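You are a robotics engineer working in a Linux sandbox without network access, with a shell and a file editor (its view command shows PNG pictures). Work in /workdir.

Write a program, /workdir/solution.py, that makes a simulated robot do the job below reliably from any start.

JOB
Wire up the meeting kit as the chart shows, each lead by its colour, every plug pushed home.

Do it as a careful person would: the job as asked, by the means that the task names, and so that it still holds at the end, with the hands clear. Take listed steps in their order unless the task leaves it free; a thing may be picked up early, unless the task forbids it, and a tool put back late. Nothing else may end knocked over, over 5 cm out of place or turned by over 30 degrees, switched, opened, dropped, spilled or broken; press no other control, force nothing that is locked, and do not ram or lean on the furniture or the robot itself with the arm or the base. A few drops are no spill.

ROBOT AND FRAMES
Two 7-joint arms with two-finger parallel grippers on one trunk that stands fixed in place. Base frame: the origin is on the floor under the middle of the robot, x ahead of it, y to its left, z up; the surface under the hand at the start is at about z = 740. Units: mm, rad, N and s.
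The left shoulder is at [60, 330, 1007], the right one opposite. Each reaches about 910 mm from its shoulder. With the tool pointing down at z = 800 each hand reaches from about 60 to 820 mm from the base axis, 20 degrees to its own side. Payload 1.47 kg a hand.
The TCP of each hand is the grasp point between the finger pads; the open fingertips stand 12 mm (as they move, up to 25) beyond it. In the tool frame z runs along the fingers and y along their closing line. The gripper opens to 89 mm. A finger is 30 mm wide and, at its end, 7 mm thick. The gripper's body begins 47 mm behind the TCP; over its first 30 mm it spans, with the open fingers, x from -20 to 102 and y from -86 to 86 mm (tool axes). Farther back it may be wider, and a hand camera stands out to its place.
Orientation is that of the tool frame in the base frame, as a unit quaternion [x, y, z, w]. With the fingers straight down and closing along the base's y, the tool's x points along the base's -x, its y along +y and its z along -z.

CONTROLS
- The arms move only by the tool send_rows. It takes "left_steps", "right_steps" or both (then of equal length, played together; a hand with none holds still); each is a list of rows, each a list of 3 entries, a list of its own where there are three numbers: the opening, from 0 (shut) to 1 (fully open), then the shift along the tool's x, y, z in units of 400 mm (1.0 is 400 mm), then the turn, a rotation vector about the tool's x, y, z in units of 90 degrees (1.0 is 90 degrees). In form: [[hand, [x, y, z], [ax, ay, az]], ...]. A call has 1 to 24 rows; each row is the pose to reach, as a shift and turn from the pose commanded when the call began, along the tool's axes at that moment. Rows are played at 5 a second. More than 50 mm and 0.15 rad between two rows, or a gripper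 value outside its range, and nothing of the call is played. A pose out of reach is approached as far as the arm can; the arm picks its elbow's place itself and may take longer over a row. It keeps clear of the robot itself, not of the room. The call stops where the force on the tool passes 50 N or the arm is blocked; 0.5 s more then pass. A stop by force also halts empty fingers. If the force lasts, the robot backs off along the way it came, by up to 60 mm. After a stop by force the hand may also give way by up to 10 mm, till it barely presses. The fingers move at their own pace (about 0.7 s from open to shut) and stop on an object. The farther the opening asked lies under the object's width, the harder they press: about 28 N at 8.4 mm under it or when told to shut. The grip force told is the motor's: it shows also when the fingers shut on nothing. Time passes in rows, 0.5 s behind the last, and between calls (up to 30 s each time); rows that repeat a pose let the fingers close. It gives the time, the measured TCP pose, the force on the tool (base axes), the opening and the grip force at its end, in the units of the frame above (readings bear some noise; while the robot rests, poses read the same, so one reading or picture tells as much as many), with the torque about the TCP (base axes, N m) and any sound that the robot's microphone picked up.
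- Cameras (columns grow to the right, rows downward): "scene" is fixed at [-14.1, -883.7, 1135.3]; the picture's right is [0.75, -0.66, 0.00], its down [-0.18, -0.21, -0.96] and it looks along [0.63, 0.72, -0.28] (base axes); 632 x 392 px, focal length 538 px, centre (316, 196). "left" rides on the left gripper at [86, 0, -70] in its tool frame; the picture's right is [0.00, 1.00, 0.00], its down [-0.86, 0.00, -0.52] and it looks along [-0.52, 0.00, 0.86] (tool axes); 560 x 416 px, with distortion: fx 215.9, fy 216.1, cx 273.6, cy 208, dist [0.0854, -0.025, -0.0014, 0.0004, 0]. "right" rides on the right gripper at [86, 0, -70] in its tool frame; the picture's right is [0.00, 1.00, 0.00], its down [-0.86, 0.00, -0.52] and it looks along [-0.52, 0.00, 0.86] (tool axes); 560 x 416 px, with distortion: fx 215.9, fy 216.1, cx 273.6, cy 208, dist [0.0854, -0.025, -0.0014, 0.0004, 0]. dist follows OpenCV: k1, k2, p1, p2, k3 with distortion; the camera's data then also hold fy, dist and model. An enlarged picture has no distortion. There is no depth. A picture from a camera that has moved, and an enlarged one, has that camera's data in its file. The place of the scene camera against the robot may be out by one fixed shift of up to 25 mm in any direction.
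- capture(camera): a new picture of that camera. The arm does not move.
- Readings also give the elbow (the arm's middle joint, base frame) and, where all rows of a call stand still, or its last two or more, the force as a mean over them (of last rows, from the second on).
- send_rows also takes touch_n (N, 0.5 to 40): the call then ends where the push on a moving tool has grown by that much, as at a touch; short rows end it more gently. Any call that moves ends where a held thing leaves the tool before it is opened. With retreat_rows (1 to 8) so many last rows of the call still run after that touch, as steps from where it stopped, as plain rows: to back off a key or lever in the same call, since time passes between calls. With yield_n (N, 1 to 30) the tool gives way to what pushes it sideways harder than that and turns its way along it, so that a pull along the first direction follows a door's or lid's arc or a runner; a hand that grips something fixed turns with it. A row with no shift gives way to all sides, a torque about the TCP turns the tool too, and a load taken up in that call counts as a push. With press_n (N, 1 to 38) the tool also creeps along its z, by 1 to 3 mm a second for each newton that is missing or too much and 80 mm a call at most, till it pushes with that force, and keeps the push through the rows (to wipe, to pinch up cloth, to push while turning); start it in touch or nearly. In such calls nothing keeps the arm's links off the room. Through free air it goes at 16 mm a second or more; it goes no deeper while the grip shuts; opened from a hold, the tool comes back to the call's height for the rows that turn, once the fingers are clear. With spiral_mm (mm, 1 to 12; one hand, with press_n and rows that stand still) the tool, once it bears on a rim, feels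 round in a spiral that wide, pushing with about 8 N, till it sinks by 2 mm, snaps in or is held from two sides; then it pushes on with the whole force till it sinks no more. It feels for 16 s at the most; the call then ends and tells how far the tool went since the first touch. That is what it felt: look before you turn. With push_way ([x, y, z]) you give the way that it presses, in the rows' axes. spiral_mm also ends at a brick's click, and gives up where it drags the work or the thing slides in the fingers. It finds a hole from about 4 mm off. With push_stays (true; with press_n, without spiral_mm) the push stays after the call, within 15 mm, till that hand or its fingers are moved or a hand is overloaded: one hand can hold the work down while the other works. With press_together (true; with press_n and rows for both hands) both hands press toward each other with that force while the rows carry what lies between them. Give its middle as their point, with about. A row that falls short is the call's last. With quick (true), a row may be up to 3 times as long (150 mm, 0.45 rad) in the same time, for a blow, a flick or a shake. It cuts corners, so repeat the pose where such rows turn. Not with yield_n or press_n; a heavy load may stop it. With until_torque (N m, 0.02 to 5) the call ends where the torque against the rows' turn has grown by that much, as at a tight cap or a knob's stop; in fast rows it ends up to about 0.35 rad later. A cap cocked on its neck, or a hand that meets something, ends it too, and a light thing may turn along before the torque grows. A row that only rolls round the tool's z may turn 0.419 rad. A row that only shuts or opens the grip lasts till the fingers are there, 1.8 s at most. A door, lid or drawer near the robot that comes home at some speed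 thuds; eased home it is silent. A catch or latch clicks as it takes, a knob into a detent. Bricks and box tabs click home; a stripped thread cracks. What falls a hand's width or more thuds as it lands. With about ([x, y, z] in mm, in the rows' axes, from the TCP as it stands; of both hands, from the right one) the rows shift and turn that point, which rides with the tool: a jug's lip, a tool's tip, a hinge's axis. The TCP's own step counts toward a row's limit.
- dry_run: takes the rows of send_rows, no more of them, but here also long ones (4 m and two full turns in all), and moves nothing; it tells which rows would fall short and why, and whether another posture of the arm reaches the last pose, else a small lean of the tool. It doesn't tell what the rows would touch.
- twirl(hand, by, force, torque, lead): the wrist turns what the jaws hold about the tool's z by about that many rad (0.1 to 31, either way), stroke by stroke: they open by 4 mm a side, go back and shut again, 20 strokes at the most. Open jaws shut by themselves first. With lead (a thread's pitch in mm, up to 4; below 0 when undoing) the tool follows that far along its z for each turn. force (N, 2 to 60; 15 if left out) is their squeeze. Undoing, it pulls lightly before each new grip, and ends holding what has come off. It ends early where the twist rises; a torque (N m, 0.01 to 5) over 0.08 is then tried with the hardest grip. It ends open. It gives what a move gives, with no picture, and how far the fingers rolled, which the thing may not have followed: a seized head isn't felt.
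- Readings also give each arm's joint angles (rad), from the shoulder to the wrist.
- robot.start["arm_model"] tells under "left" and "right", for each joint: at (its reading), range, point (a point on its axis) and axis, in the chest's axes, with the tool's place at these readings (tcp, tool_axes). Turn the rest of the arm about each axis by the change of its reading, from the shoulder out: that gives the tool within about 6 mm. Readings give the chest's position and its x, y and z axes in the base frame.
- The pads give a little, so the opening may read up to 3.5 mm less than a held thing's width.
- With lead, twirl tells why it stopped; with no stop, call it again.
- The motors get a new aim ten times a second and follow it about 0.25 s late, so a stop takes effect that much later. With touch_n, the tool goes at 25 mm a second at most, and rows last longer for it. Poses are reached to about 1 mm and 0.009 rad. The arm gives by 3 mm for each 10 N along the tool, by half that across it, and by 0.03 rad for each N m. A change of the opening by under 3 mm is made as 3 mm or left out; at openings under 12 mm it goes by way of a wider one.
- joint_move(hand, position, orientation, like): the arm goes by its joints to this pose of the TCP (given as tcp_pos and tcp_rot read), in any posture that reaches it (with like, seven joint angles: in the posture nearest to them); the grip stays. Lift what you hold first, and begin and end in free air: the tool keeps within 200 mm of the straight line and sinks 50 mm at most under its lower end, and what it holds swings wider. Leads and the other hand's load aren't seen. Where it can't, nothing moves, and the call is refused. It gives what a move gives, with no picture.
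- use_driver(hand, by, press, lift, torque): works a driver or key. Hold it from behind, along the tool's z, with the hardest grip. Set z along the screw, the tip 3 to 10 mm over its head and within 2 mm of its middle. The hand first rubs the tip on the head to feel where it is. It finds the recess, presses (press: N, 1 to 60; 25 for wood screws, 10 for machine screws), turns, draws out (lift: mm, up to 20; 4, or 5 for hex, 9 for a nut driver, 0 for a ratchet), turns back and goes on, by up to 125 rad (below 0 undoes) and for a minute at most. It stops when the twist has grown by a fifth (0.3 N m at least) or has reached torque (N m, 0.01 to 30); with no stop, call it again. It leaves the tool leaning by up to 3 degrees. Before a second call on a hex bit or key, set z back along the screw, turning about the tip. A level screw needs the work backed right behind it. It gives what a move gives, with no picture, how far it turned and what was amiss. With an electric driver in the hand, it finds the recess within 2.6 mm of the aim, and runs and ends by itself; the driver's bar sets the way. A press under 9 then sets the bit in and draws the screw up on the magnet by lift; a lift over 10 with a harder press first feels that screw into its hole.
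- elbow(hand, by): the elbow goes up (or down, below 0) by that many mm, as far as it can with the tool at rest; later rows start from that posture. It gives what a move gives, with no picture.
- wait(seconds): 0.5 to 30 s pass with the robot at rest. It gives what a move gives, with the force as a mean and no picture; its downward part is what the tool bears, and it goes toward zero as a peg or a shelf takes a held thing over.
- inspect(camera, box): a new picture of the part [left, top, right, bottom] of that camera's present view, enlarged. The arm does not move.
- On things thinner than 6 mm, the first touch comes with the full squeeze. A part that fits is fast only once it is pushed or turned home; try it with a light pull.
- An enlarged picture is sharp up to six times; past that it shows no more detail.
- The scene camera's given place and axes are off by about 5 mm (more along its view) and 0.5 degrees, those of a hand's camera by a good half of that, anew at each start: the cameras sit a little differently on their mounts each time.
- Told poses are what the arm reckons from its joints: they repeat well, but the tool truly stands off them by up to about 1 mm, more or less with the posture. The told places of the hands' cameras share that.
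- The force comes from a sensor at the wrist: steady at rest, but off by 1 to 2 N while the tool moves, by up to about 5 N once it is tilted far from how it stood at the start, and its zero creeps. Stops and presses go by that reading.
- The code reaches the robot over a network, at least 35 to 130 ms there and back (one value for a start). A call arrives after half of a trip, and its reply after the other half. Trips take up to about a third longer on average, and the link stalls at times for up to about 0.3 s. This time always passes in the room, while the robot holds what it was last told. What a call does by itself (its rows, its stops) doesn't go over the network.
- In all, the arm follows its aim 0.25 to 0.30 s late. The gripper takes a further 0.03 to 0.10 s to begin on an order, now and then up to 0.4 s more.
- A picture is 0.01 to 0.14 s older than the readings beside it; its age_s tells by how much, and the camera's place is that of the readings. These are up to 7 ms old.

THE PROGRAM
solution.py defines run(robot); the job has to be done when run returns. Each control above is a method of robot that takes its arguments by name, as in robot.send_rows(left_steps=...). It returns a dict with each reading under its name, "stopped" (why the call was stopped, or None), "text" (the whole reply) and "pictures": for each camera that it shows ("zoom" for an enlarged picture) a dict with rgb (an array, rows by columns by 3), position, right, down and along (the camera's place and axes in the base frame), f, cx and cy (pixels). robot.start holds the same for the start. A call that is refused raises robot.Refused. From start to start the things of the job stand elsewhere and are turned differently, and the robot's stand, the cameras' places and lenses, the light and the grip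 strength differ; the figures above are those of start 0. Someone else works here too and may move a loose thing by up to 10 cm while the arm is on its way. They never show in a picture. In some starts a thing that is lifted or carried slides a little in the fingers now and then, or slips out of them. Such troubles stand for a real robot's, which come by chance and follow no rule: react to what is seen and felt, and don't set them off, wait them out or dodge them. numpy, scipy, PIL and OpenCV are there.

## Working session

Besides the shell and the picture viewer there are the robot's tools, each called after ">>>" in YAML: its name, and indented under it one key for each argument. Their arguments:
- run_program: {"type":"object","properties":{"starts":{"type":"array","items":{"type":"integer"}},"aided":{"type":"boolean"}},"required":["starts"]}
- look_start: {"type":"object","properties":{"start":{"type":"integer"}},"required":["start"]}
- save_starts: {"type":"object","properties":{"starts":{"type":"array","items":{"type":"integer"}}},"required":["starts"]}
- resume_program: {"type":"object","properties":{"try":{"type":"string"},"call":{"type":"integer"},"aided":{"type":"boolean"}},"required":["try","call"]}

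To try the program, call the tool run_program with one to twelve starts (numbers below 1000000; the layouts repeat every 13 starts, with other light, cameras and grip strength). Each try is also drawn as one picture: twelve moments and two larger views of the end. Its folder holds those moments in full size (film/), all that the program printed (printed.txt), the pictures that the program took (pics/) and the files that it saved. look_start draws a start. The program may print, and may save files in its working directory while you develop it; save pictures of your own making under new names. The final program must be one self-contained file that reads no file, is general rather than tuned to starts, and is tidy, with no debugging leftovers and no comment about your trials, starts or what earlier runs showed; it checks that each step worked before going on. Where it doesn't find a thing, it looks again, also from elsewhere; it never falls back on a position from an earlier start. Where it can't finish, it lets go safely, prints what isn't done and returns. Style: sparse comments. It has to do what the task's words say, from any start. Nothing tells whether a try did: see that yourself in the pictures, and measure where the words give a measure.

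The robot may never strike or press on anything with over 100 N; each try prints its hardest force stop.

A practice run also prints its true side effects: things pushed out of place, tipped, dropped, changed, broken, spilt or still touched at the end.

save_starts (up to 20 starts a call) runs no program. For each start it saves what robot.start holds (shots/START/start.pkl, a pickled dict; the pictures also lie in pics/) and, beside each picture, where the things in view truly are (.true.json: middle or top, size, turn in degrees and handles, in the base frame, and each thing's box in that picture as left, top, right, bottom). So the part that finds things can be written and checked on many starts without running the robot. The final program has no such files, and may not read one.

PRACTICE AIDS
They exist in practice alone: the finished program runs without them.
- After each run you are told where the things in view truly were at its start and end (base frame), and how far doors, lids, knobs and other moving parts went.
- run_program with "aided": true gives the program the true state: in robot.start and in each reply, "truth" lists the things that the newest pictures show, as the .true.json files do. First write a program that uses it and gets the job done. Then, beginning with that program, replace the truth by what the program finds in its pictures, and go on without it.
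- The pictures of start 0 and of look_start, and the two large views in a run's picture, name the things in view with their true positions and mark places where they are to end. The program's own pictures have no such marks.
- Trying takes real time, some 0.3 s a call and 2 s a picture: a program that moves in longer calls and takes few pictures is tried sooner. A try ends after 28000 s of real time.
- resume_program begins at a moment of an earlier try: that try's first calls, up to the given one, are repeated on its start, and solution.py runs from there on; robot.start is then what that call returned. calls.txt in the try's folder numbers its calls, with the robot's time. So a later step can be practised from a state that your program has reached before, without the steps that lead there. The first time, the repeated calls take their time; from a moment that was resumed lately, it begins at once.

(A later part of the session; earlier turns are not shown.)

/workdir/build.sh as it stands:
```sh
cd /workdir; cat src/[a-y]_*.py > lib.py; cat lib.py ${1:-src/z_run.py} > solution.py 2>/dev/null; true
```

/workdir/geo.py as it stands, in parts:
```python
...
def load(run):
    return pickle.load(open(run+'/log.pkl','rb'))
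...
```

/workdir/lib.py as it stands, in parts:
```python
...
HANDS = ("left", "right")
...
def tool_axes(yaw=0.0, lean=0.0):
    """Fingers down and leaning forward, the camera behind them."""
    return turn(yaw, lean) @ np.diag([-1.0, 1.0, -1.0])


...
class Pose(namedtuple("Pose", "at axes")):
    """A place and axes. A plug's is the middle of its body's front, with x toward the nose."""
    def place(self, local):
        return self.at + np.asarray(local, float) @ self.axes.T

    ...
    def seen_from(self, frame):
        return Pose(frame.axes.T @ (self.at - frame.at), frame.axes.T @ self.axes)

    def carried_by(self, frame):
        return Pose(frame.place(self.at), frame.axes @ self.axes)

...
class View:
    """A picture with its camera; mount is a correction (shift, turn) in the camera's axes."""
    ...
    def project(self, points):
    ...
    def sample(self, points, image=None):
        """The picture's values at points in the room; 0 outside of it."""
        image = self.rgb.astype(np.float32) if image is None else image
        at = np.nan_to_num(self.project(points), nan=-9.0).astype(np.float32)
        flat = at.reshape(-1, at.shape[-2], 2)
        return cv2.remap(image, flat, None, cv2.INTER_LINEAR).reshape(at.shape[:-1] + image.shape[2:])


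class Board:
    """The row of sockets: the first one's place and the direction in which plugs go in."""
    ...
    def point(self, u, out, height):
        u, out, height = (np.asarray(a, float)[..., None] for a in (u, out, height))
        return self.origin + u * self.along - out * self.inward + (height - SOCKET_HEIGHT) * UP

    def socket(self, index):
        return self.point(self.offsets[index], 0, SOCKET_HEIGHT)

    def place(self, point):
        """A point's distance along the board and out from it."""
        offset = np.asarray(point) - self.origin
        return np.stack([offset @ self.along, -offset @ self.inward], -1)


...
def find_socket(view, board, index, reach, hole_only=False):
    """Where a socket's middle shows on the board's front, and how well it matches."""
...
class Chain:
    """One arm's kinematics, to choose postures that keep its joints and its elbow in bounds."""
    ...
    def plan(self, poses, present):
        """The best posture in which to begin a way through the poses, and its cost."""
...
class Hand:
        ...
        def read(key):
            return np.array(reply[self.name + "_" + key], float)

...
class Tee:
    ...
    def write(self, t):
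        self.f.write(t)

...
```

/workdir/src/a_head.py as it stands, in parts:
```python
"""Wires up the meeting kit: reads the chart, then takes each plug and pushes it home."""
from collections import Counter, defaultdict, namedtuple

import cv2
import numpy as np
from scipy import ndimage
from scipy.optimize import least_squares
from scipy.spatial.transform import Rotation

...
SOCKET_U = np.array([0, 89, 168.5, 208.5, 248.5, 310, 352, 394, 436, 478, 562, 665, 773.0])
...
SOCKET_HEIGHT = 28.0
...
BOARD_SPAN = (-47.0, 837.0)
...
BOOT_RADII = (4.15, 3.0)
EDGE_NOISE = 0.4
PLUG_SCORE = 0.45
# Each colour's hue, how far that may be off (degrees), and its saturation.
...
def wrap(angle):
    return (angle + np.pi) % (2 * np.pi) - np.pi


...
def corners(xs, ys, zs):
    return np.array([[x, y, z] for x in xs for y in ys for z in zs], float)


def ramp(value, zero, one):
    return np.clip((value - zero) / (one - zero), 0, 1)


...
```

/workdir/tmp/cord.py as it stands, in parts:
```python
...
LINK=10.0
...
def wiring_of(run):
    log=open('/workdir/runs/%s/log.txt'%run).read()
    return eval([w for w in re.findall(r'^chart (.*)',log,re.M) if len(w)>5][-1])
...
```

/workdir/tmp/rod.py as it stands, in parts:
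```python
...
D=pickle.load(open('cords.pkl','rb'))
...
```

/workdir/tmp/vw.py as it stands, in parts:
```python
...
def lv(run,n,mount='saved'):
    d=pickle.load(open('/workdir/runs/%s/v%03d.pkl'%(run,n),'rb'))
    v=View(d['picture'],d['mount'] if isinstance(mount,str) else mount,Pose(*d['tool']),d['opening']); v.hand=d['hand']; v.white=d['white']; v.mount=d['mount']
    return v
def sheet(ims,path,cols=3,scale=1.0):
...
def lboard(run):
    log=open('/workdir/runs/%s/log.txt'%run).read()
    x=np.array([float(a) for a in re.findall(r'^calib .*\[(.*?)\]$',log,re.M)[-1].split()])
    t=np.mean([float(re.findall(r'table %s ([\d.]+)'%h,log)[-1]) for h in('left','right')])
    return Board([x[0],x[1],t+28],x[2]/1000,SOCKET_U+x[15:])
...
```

```bash
cd /workdir; cat > src/d_tangle.py <<'E'


def trace(sights, board, colour, ends, seated):
    """A lead's course from one plug's front to the other's, as points u + i * out that are a link apart."""
    spots = np.arange(BOARD_SPAN[0] - 120, BOARD_SPAN[1] + 120, 3.0) + 1j * np.arange(9, 340, 3.0)[:, None]
    plugs = [board.place(end.place(corners(-LINK * np.arange(5), [0], [0]))) @ [1, 1j] for end in ends]
    lift = np.max([fast * ramp(abs(spots - plug[-1]), 100, 10) for plug, fast in zip(plugs, seated)], axis=0)
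    points = board.point(spots.real, spots.imag, 3 + (SOCKET_HEIGHT - 3) * lift)
    layers = [np.dstack([cv2.dilate(sight.maps[colour], np.ones((2, 2))), sight.clutter, sight.usable]) for sight in sights]
    own, other, shown = np.max([sight.view.sample(points, layer.astype(np.float32))
                                for sight, layer in zip(sights, layers)], axis=0).transpose(2, 0, 1)
    cost = np.minimum(1 + 24 * (1 - own) ** 2, 25 - 20 * np.maximum(other, 1 - shown))
    cost[np.minimum(*[abs(spots - plug[1]) for plug in plugs]) < 24] = 200

    index = np.arange(cost.size).reshape(cost.shape)
    a = np.concatenate([index[:, :-1], index[:-1], index[:-1, :-1], index[:-1, 1:]], axis=None)
    b = np.concatenate([index[:, 1:], index[1:], index[1:, 1:], index[1:, :-1]], axis=None)
    spots, cost = spots.ravel(), cost.ravel()
    graph = sparse.csr_matrix(((cost[a] + cost[b]) * abs(spots[a] - spots[b]), (a, b)), (cost.size,) * 2)
    first, last = (abs(spots - 2 * plug[-1] + plug[-2]).argmin() for plug in plugs)
    onward, path = dijkstra(graph, False, last, True)[1], [first]
    while path[-1] != last:
        path.append(onward[path[-1]])
    cord = ndimage.gaussian_filter1d(np.c_[spots[path].real, spots[path].imag], 2, axis=0, mode="nearest") @ [1, 1j]
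    line = np.r_[plugs[0], cord, plugs[1][::-1]]
    run = np.r_[0, np.cumsum(abs(np.diff(line)))]
    return np.interp(np.linspace(0, run[-1], int(round(run[-1] / LINK)) + 1), run, line)


def dragged(lead, goal, pinned):
    """The shapes that a lead passes, as an elastic rod that rubs on the table, while its first plug goes in."""
    angles, link = np.unwrap(np.angle(np.diff(lead))), abs(np.diff(lead)).mean()
    count = len(angles)
    friction = link * np.r_[0.05 + ramp(link * np.arange(count - 4), 150, 250), np.full(4, 1e4 if pinned else 4.0)]
    bend = np.diff(np.eye(count), axis=0)
    spring = bend.T * np.r_[[300] * 3, np.ones(count - 7), [300] * 3] @ bend * CORD_STIFFNESS / link
    damping = np.eye(count) * 0.02 * CORD_STIFFNESS / link
    rest, shapes = angles.copy(), [lead]
    for share in np.linspace(0, 1, 7)[1:]:
        head = lead[0] + share * (goal - lead[0])
        angles[0] = rest[0] + share * wrap(np.pi / 2 - rest[0])
        before = np.where(friction > 1e3, lead[1:], shapes[-1][1:])
        for _ in range(8):
            links = link * np.exp(1j * angles)
            slip = head + np.cumsum(links) - before
            sway = np.tril(np.tile(1j * links, (count, 1)))
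            rub = sway.conj().T * (friction / np.maximum(abs(slip), 0.5))
            pull = (rub @ slip).real + spring @ (angles - rest)
            angles[1:] -= np.linalg.solve(((rub @ sway).real + spring + damping)[1:, 1:], pull[1:])
        shapes.append(head + np.r_[0, np.cumsum(link * np.exp(1j * angles))])
    return np.array(shapes)


class Stage:
    """A lead as it lies or will lie, and what it becomes as either loose end (0 or -1) goes in."""

    def __init__(self, lead, loose, sockets, swept=None):
        self.lead, self.loose, self.swept = lead, loose, swept
        self.raised = np.zeros(len(lead))
        self.next = {}
        for end in (0, -1):
            sense = 1 + 2 * end
            if end in loose:
                shapes = dragged(lead[::sense], sockets[end], len(loose) == 1)[:, ::sense]
                self.next[end] = Stage(shapes[-1], loose - {end}, sockets, shapes[2:-1].ravel())
            else:
                self.raised = np.maximum(self.raised, ramp(LINK * np.arange(len(lead))[::sense], 190, 120))

    def gaps(self, end, points):
        """How far points are from the room that the fingers need about the plug at this end."""
        front, back = self.lead[end], self.lead[end + 3 + 6 * end]
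        local = (points - front) * abs(front - back) / (front - back)
        return np.hypot(np.maximum(abs(local.real + 16) - 21, 0), np.maximum(abs(local.imag) - 18, 0))

    def awkward(self, end):
        """How badly the plug at this end lies: against the board, or turned far from it."""
        front, back = self.lead[end], self.lead[end + 3 + 6 * end]
        return ramp(front.imag, 20, 8) + 0.5 * ramp(abs(np.angle((front - back) * 1j)), 0.8, 1.8)

    def hindered(self, end, other):
        """How much another lead is in the way of taking the plug at this end."""
        blur = 4 + 10 * (other.swept is not None) + 6 * (self.swept is not None)
        beside = np.exp(-(self.gaps(end, other.lead) / blur) ** 2) * (1 + other.raised)
        neck = self.lead[::1 + 2 * end][5:10, None]
        return beside.max() + 0.4 * (np.exp(-(abs(neck - other.lead) / 15) ** 2) * other.raised).max()

    def jostled(self, other):
        """How much the other lead brushed this one's loose plugs on its way."""
        return sum(0.5 * np.exp(-(self.gaps(end, other.swept).min() / 8) ** 2) for end in self.loose)


def first_moves(stages):
    """For each (lead, end), the trouble that the whole job will be if that plug goes in next."""
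    hindered, jostled = lru_cache(None)(Stage.hindered), lru_cache(None)(Stage.jostled)
    awkward = lru_cache(None)(Stage.awkward)

    @lru_cache(None)
    def outlook(state):
        costs = {}
        for k, stage in enumerate(state):
            for end, after in stage.next.items():
                now = sum(hindered(stage, end, other) + jostled(other, after) for other in state if other is not stage)
                later = outlook(state[:k] + (after,) + state[k + 1:])
                costs[k, end] = now + awkward(stage, end) + 0.98 * min(later.values(), default=0.0)
        return costs

    return outlook(tuple(stages))
E
python3 - <<'E'
import re
p='/workdir/src/a_head.py'; s=open(p).read()
s=s.replace("from collections import Counter, defaultdict, namedtuple\n","from collections import Counter, defaultdict, namedtuple\nfrom functools import lru_cache\n")
s=s.replace("from scipy import ndimage\nfrom scipy.optimize import least_squares\n","from scipy import ndimage, sparse\nfrom scipy.optimize import least_squares\nfrom scipy.sparse.csgraph import dijkstra\n")
s=s.replace("EDGE_NOISE = 0.4\n","LINK = 10.0\nCORD_STIFFNESS = 1.4e6\nEDGE_NOISE = 0.4\n")
open(p,'w').write(s)
E
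bash build.sh; cd tmp; cat > x10.py <<'E'
import rod, lib, time, pickle, numpy as np
from top import *
def e(case):
    run,c,i,A,Bc,pin=case
    P=lib.dragged(A,SOCKET_U[i]+0j,pin)[-1]
    fine=np.interp(np.arange(0,len(P)-1,0.2),np.arange(len(P)),P)
    return abs(Bc[:,None]-fine).min(1).max(),abs(P[-2]-Bc[-2])
E=np.array([e(c) for c in rod.cases]); pin=np.array([c[5] for c in rod.cases])
print(np.percentile(E[~pin],[50,90,100],axis=0).T,np.percentile(E[pin,0],[50,90,100]))
for run,sts in rod.D.items():
    w=rod.wiring_of(run); cords=sts[0]['cords']; names=list(cords)
    socks={c:[i for i in sorted(w) if w[i]==c] for c in names}
    t=time.time()
    state=[Stage(cords[c][0],frozenset({0,-1}),SOCKET_U[socks[c]]) for c in names]
    line=''; first=None
    while any(s.next for s in state):
        m=first_moves(state); k,end=min(m,key=m.get)
        if first is None: first=(m[k,end],time.time()-t)
        now=sum(state[k].hindered(end,o)+o.jostled(state[k].next[end]) for o in state if o is not state[k])+state[k].awkward(end)
        line+=' %s%d'%(names[k][:3],socks[names[k]][end])+('(%.1f)'%now if now>0.15 else '')
        state[k]=state[k].next[end]
    print(run,'%.2f %.1fs'%first,line)
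E
OMP_NUM_THREADS=1 python3 x10.py
```

```text
[[ 9.06 21.57 36.4 ]
 [ 3.01 20.39 35.47]] [ 6.02 15.87 24.8 ]
015_start10 1.90 0.1s  yel2 red6 yel1 red0 gre7(0.4) bla10 ora9(0.5) bla8(1.3) ora11 gre12
015_start11 2.35 0.4s  yel1 yel2 ora9 bla8 bla10 ora11 gre7 gre12 blu3(0.9) red6(0.5) blu5(0.6) red0(0.8)
015_start12 0.84 0.4s  ora9 gre7 yel1 yel2 blu5 bla8 bla10 ora11 red6 gre12(0.2) blu3(0.6) red0
015_start13 0.68 0.5s  yel1(0.5) yel2 blu3 blu5 red0 red6 gre7 ora9 bla8 bla10 ora11 gre12
015_start17 1.50 0.5s  red6 gre7 gre12 yel1 yel2 ora9 blu5 blu3 red0 bla8(0.5) bla10(1.1) ora11
015_start5 2.83 0.4s  yel1 yel2 blu5(0.4) red6(0.2) blu3 red0 gre7(1.0) bla10 bla8 ora9(0.7) ora11(1.0) gre12
015_start6 1.72 0.4s  ora9 yel1 yel2(0.2) blu3 blu5 red6(0.2) red0 gre7(0.5) bla8 bla10 ora11(1.0) gre12
015_start7 2.25 0.4s  yel2 yel1 blu3(0.5) red6(0.2) red0 blu5(1.2) gre7 ora9 bla8 bla10 ora11(0.6) gre12
016_start11 2.40 0.5s  yel1 yel2 ora9 bla8 bla10 ora11 gre7 gre12 blu3(1.0) red6(0.4) blu5(0.6) red0(0.8)
016_start14 0.27 0.5s  gre7 ora9 bla8 red6 bla10 ora11 gre12 blu5 yel1 yel2 blu3 red0
016_start15 1.24 0.1s  yel2 yel1 blu3 blu5 ora11(0.5) ora9(0.5) bla8 bla10(0.3)
016_start16 1.18 0.4s  blu5 red6 gre7 ora9 yel1 bla8(0.7) bla10 ora11 gre12 blu3(0.3) yel2(0.3) red0
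016_start17 1.50 0.4s  gre7 gre12 yel1 yel2 ora9 red6 blu5 blu3 red0 ora11(0.6) bla8 bla10(1.0)
016_start18 3.30 0.5s  yel1 yel2 blu5(0.5) red6(0.5) blu3 red0 gre7(1.0) bla10 bla8 ora9(0.8) ora11(1.0) gre12
016_start19 1.73 0.5s  ora9 yel1 yel2(0.2) blu3 blu5 red6(0.3) red0 gre7(0.5) bla8 bla10 ora11(1.0) gre12
016_start20 2.34 0.4s  yel2 gre7 yel1 ora9 bla8 bla10 ora11(0.6) gre12 blu5(0.4) blu3(0.3) red6(1.3) red0
016_start23 1.93 0.1s  yel2 red6 yel1 red0 gre7(0.4) bla10 ora9(0.5) bla8(1.2) ora11 gre12
016_start4 1.45 0.4s  gre7 gre12 yel1 yel2 ora11(0.2) bla8 ora9(0.2) red6 blu5 blu3 red0 bla10(1.1)
016_start8 2.53 0.5s  yel2 yel1 red6 blu3 gre7 ora9(1.0) bla8 bla10 ora11 gre12 blu5(1.7) red0
016_start9 1.86 0.4s  gre7 yel1 yel2 ora9 bla8 bla10 ora11 gre12 blu3 red6(0.5) blu5(1.7) red0
```

```bash
cd /workdir/tmp; cat > x11.py <<'E'
from vw import *
st=pickle.load(open('/workdir/shots/0/start.pkl','rb'))
for name in HANDS:
    ch=Chain(st,name); side=ch.side
    pic=st['pictures'][name]
    pose=Pose(np.array(st[name+'_tcp_pos']),Rotation.from_quat(st[name+'_tcp_rot']).as_matrix())
    v=View(pic,None,pose,30); cam=Pose(v.origin,v.axes).seen_from(pose)
    for face in (500,600,700):
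        b=Board([face,305,768],0.0)
        print(name,face)
        for out,h,lean in ((150,260,0),(150,260,-0.2),(190,260,-0.1),(190,260,0),(120,260,-0.3),(170,300,-0.1)):
            line='   out %d h %d lean %.2f:'%(out,h,lean)
            for yaw in (0,0.15,0.3,-0.15,-0.3):
                g=Pose(np.array([face-out,side*290,740+h]),tool_axes(side*yaw,lean))
                c,p=ch.plan([g],ch.rest)
                v.origin,v.axes=cam.carried_by(g); v.tool=g
                P=np.array([[face-o,0,743] for o in range(0,400,5)]); px=v.project(P)
                ok=(px[:,1]>2)&(px[:,0]>2)&(px[:,0]<558)
                line+='  %.2f:%.2f/%d'%(yaw,c,5*np.nonzero(ok)[0].max() if ok.any() else 0)
            print(line)
E
python3 x11.py
```

```text
left 500
   out 150 h 260 lean 0.00:  0.00:1.13/295  0.15:0.65/250  0.30:0.04/210  -0.15:0.94/305  -0.30:0.74/325
   out 150 h 260 lean -0.20:  0.00:1.23/355  0.15:0.64/310  0.30:0.05/275  -0.15:1.04/395  -0.30:0.84/390
   out 190 h 260 lean -0.10:  0.00:1.13/360  0.15:0.67/320  0.30:0.04/280  -0.15:0.93/385  -0.30:0.74/395
   out 190 h 260 lean 0.00:  0.00:1.04/335  0.15:0.39/290  0.30:0.04/250  -0.15:0.93/345  -0.30:0.73/365
   out 120 h 260 lean -0.30:  0.00:1.40/360  0.15:0.60/320  0.30:0.09/280  -0.15:1.23/395  -0.30:1.04/395
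   out 170 h 300 lean -0.10:  0.00:1.13/355  0.15:0.77/310  0.30:0.04/270  -0.15:0.94/395  -0.30:0.74/395
left 600
   out 150 h 260 lean 0.00:  0.00:1.34/295  0.15:0.31/250  0.30:0.05/210  -0.15:1.14/305  -0.30:0.84/325
   out 150 h 260 lean -0.20:  0.00:1.63/355  0.15:0.81/310  0.30:0.05/275  -0.15:1.44/395  -0.30:1.24/390
   out 190 h 260 lean -0.10:  0.00:1.33/360  0.15:0.41/320  0.30:0.05/280  -0.15:1.13/385  -0.30:0.84/395
   out 190 h 260 lean 0.00:  0.00:1.24/335  0.15:0.43/290  0.30:0.05/250  -0.15:1.04/345  -0.30:0.74/365
   out 120 h 260 lean -0.30:  0.00:1.73/360  0.15:1.40/320  0.30:0.27/280  -0.15:1.54/395  -0.30:1.43/395
   out 170 h 300 lean -0.10:  0.00:1.34/355  0.15:0.31/310  0.30:0.05/270  -0.15:1.17/395  -0.30:0.94/395
left 700
   out 150 h 260 lean 0.00:  0.00:1.74/295  0.15:1.05/250  0.30:0.05/210  -0.15:1.54/305  -0.30:1.34/325
   out 150 h 260 lean -0.20:  0.00:1.48/355  0.15:0.64/310  0.30:0.08/275  -0.15:1.27/395  -0.30:1.04/390
   out 190 h 260 lean -0.10:  0.00:2.19/360  0.15:1.45/320  0.30:0.05/280  -0.15:1.93/385  -0.30:1.74/395
   out 190 h 260 lean 0.00:  0.00:1.73/335  0.15:0.76/290  0.30:0.05/250  -0.15:1.53/345  -0.30:1.24/365
   out 120 h 260 lean -0.30:  0.00:1.34/360  0.15:0.49/320  0.30:0.16/280  -0.15:1.13/395  -0.30:0.84/395
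   out 170 h 300 lean -0.10:  0.00:1.74/355  0.15:1.05/310  0.30:0.05/270  -0.15:1.57/395  -0.30:1.40/395
right 500
   out 150 h 260 lean 0.00:  0.00:0.36/295  0.15:0.18/250  0.30:0.10/210  -0.15:0.54/330  -0.30:0.71/345
   out 150 h 260 lean -0.20:  0.00:0.48/355  0.15:0.27/315  0.30:0.10/275  -0.15:0.63/395  -0.30:0.82/395
   out 190 h 260 lean -0.10:  0.00:0.36/365  0.15:0.18/320  0.30:0.10/280  -0.15:0.54/395  -0.30:0.66/395
   out 190 h 260 lean 0.00:  0.00:0.36/335  0.15:0.18/290  0.30:0.09/250  -0.15:0.47/370  -0.30:0.71/385
   out 120 h 260 lean -0.30:  0.00:0.73/360  0.15:0.45/320  0.30:0.14/285  -0.15:0.89/395  -0.30:1.01/395
   out 170 h 300 lean -0.10:  0.00:0.36/355  0.15:0.18/315  0.30:0.10/275  -0.15:0.54/395  -0.30:0.72/395
right 600
   out 150 h 260 lean 0.00:  0.00:0.63/295  0.15:0.36/250  0.30:0.10/210  -0.15:0.93/330  -0.30:0.82/345
   out 150 h 260 lean -0.20:  0.00:1.02/355  0.15:0.74/315  0.30:0.10/275  -0.15:1.14/395  -0.30:1.22/395
   out 190 h 260 lean -0.10:  0.00:0.63/365  0.15:0.36/320  0.30:0.10/280  -0.15:0.83/395  -0.30:0.82/395
   out 190 h 260 lean 0.00:  0.00:0.54/335  0.15:0.27/290  0.30:0.10/250  -0.15:0.73/370  -0.30:0.72/385
   out 120 h 260 lean -0.30:  0.00:1.30/360  0.15:1.10/320  0.30:0.32/285  -0.15:1.40/395  -0.30:1.41/395
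   out 170 h 300 lean -0.10:  0.00:0.65/355  0.15:0.36/315  0.30:0.10/275  -0.15:0.93/395  -0.30:0.92/395
right 700
   out 150 h 260 lean 0.00:  0.00:1.31/295  0.15:1.10/250  0.30:0.10/210  -0.15:1.51/330  -0.30:1.32/345
   out 150 h 260 lean -0.20:  0.00:0.98/355  0.15:0.69/315  0.30:0.13/275  -0.15:1.18/395  -0.30:1.02/395
   out 190 h 260 lean -0.10:  0.00:1.65/365  0.15:1.36/320  0.30:0.10/280  -0.15:1.81/395  -0.30:1.72/395
   out 190 h 260 lean 0.00:  0.00:1.04/335  0.15:0.74/290  0.30:0.10/250  -0.15:1.24/370  -0.30:1.22/385
   out 120 h 260 lean -0.30:  0.00:0.86/360  0.15:0.54/320  0.30:0.21/285  -0.15:1.07/395  -0.30:0.82/395
   out 170 h 300 lean -0.10:  0.00:1.30/355  0.15:1.10/315  0.30:0.10/275  -0.15:1.50/395  -0.30:1.37/395
```

```bash
cd /workdir/tmp; cat > x12.py <<'E'
from vw import *
run=sys.argv[1]
log=open('/workdir/runs/%s/log.txt'%run).read()
b0=[float(a) for a in re.findall(r'-?[\d.]+',re.findall(r'^board (.*)',log,re.M)[-1])]
b=lboard(run); board=Board([b0[0],b0[1],b.origin[2]],b0[3])
print(b0)
ims=[]
for n in range(3,11):
    v=lv(run,n,None); line='%d %s %s'%(n,v.hand,board.place(v.origin).round()); im=v.rgb.copy()
    for i in range(13):
        ray=board.socket(i)-v.origin
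        if np.linalg.norm(ray) < 330 and ray @ board.inward > 0.36 * np.linalg.norm(ray):
            p,m=find_socket(v,board,i,13.0); line+=' %d:%.2f'%(i,m)
            q=v.project(p)
            if np.isfinite(q).all(): cv2.circle(im,tuple(q.round().astype(int).tolist()),2,(255,0,255) if m>0.55 else (255,255,0),-1)
    print(line); ims.append(im)
sheet(ims,'x.png',3)
E
python3 x12.py 016_start18; grep -h "^calib" ../runs/01[56]_*/log.txt | sed 's/\[[^]]*\]//' | cut -c1-210
```

```text
[603.88, 306.48, 768.0, -0.012, 0.662]
3 right [368. 132.] 2:0.00 3:0.82 4:0.82 5:0.00 6:0.85 7:0.85 8:0.84 9:0.00 10:0.82
4 right [381. 133.] 2:0.00 3:0.00 4:0.00 5:0.87 6:0.87 7:0.86 8:0.00 9:0.84 10:0.80
5 right [467. 197.] 4:0.83 5:0.00 6:0.00 7:0.00 8:0.86 9:0.84 10:0.00 11:0.00
6 right [568. 134.] 6:0.00 7:0.85 8:0.84 9:0.84 10:0.81 11:0.00 12:0.00
7 left [245. 130.] 0:0.83 1:0.85 2:0.00 3:0.84 4:0.83 5:0.00 6:0.86 7:0.85 8:0.00 9:0.00
8 left [231. 132.] 0:0.81 1:0.83 2:0.84 3:0.00 4:0.84 5:0.00 6:0.00 7:0.00 8:0.00 9:0.00
9 left [144. 195.] 0:0.00 1:0.86 2:0.84 3:0.00 4:0.00 5:0.00 6:0.00
10 left [ 44. 133.] 0:0.83 1:0.86 2:0.83 3:0.83 4:0.00
calib 34 0.142  [700.02 303.22  -1.8   -1.54   2.47  -3.19  -9.26   0.39   2.12  -0.81   1.46  -5.93   3.21  -2.7    1.25  -0.94  -0.16  -0.62  -0.51  -0.51   0.48   0.2    0.26   0.27   0.22   0.19   0.     0.
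calib 37 0.156  [600.   303.     0.15  -3.95  -0.21  -0.86  -2.48  -2.3   -2.66  -0.2    1.63   0.93  -2.69   1.7   -1.88  -0.54   0.18  -0.33  -0.24  -0.27   0.62   0.32   0.11  -0.03  -0.08  -0.09   0.     0.
calib 37 0.165  [697.76 353.53   4.1    1.18  -1.11   0.85   2.06   0.84  -3.51  -1.8   -2.99  -2.52  -4.16   4.36   0.41   0.    -0.12  -0.61  -0.63  -0.54   0.01  -0.06   0.18   0.19   0.11  -0.04   0.92   0.
calib 36 0.154  [650.01 304.33  -2.34   2.74  -0.12   0.51   0.97  -0.64   3.04  -0.33   2.29  -2.44   3.19  -1.54   3.07  -0.33   0.49   0.05  -0.13   0.     0.21   0.03  -0.    -0.08  -0.09  -0.24   0.     0.
calib 35 0.113  [648.4  353.81   3.76   1.7    2.19   4.8   -2.38   1.75   0.29  -4.16  -2.88   0.12  -4.59   2.4   -1.79  -0.6    0.04  -0.31  -0.3   -0.19   0.18   0.03   0.03   0.08   0.07   0.14   1.6    0.
calib 36 0.109  [600.29 304.21  -2.01  -1.88   2.05  -4.62  -3.66  -2.68   0.06  -2.8    1.76   4.27   1.59  -3.88   1.96  -0.38   0.31  -0.33  -0.24  -0.07   0.08   0.07   0.13   0.05  -0.    -0.07  -0.     0.
calib 36 0.19  [649.17 303.98   2.67  -2.17   1.87  -0.36  -2.03   4.93  -7.41  -3.18  -0.28  -2.21  -4.55  -1.82  -2.42  -0.67   0.2   -0.27  -0.06   0.05   0.1    0.27   0.24   0.04  -0.02  -0.28  -0.     0.2
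calib 36 0.204  [699.08 303.95  -0.08   0.82  -3.35   0.61  -4.59   1.75   1.74  -4.01   0.97  -1.53   6.42  -0.94   0.66  -0.27   0.37  -0.1   -0.22  -0.17   0.23   0.14   0.12   0.05  -0.14  -0.54   0.     0.
calib 37 0.248  [700.52 303.41  -2.75  -0.57  -2.46  -0.5   -4.48   0.45  -0.67   1.27   1.8    4.44   6.14  -2.45   4.71  -0.58   0.16  -0.2   -0.53  -0.38   0.31   0.07   0.08   0.14   0.14   0.09   0.     0.
calib 38 0.154  [600.83 302.41  -2.2   -4.03  -0.87  -0.66  -5.54  -2.72  -1.78  -1.15   1.63   0.71  -1.84   2.45   1.19  -0.93  -0.14  -0.5   -0.52  -0.63   0.33   0.25   0.32   0.31   0.37   0.19   0.     0.
calib 36 0.162  [599.08 303.27  -2.64  -0.58  -1.5    1.13  -4.75  -8.09   3.07  -1.94   2.17  -0.77  -2.69   1.43   5.08  -0.6    0.26  -0.11  -0.21  -0.34   0.39   0.15   0.02   0.06  -0.01  -0.08  -0.     0.
calib 42 0.201  [698.85 353.31   1.61  -0.77  -1.83   0.17  -1.6   -6.06  -8.24  -2.2   -1.23   3.97   0.74   0.66  -2.66  -0.2    0.2   -0.19  -0.23  -0.24   0.29   0.17  -0.01   0.05  -0.16  -0.34   0.56   0.
calib 37 0.165  [500.77 452.51  -2.86  -3.94  -1.71   0.2    3.27  -1.52   0.96  -2.35   3.63   3.42  -2.11  -3.17   0.37  -1.12  -0.    -0.42  -0.3   -0.21   0.27   0.24   0.42   0.5   -0.12  -0.07   0.49  -0.
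calib 34 0.165  [649.49 354.06   1.74   2.29   3.57   4.22   1.11  -0.14   2.33  -4.65  -2.42   0.02  -3.38   3.52  -0.87  -1.35  -0.51  -0.58  -0.48  -0.53   0.27   0.     0.27   0.4    0.49   0.48   1.74   0.
calib 31 0.122  [602.02 303.53  -7.72  -0.21   0.69  -2.53   8.58  -3.64   5.49  -4.74   3.65  -8.86   3.45  -1.16   4.69  -1.77  -0.53  -0.64  -0.67  -0.35   0.38   0.34   0.44   0.68   0.61   0.45   0.     0.
calib 37 0.158  [650.42 304.24  -0.88  -1.5   -1.27  -0.46  -1.67  -1.09  -2.34  -1.71   2.61  -9.59   2.91  -3.09   1.75  -0.84   0.03  -0.4   -0.45  -0.3    0.26   0.14   0.17   0.01   0.14   0.21   0.     1.
calib 39 0.1  [700.32 303.88  -0.84   0.89  -1.35   4.13  -3.36  -0.13   3.89  -0.87   2.42   0.2    0.49   0.92   4.01  -0.25   0.44  -0.11  -0.13  -0.12   0.07   0.06   0.01  -0.03  -0.09  -0.15  -0.     0.41
calib 34 0.122  [699.59 304.63  -0.6   -2.65   1.16   2.54  -5.54   3.98  -0.34   1.45   0.61   0.46   2.75  -0.96  -0.82  -1.04  -0.24  -0.58  -0.61  -0.61   0.26   0.14   0.2    0.29   0.44   0.39   0.     1.
calib 36 0.152  [649.86 354.29  -0.85   1.24  -0.27   2.34  -5.5   -1.48  -0.64   1.91   0.44  -1.06  -1.65  -9.74   1.86  -0.82   0.    -0.55  -0.52  -0.45   0.17   0.23   0.35   0.19   0.19   0.15   0.89   0.
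calib 38 0.209  [699.49 303.48  -1.17  -0.68  -2.51  -0.86  -2.12   1.9   -1.9    1.13   1.16   4.43   4.52  -1.81   3.51  -0.24   0.28  -0.31  -0.35  -0.33   0.1    0.    -0.04   0.08   0.11   0.04   0.     0.
calib 37 0.124  [648.68 455.49   0.73   0.54  -0.51  -3.64  -1.25  -7.47  -2.8    3.88  -0.55  -1.26  -4.62   4.89   0.09   0.11  -0.    -0.1   -0.13  -0.21   0.19  -0.08  -0.18  -0.29  -0.08  -0.27   0.86   0.
```

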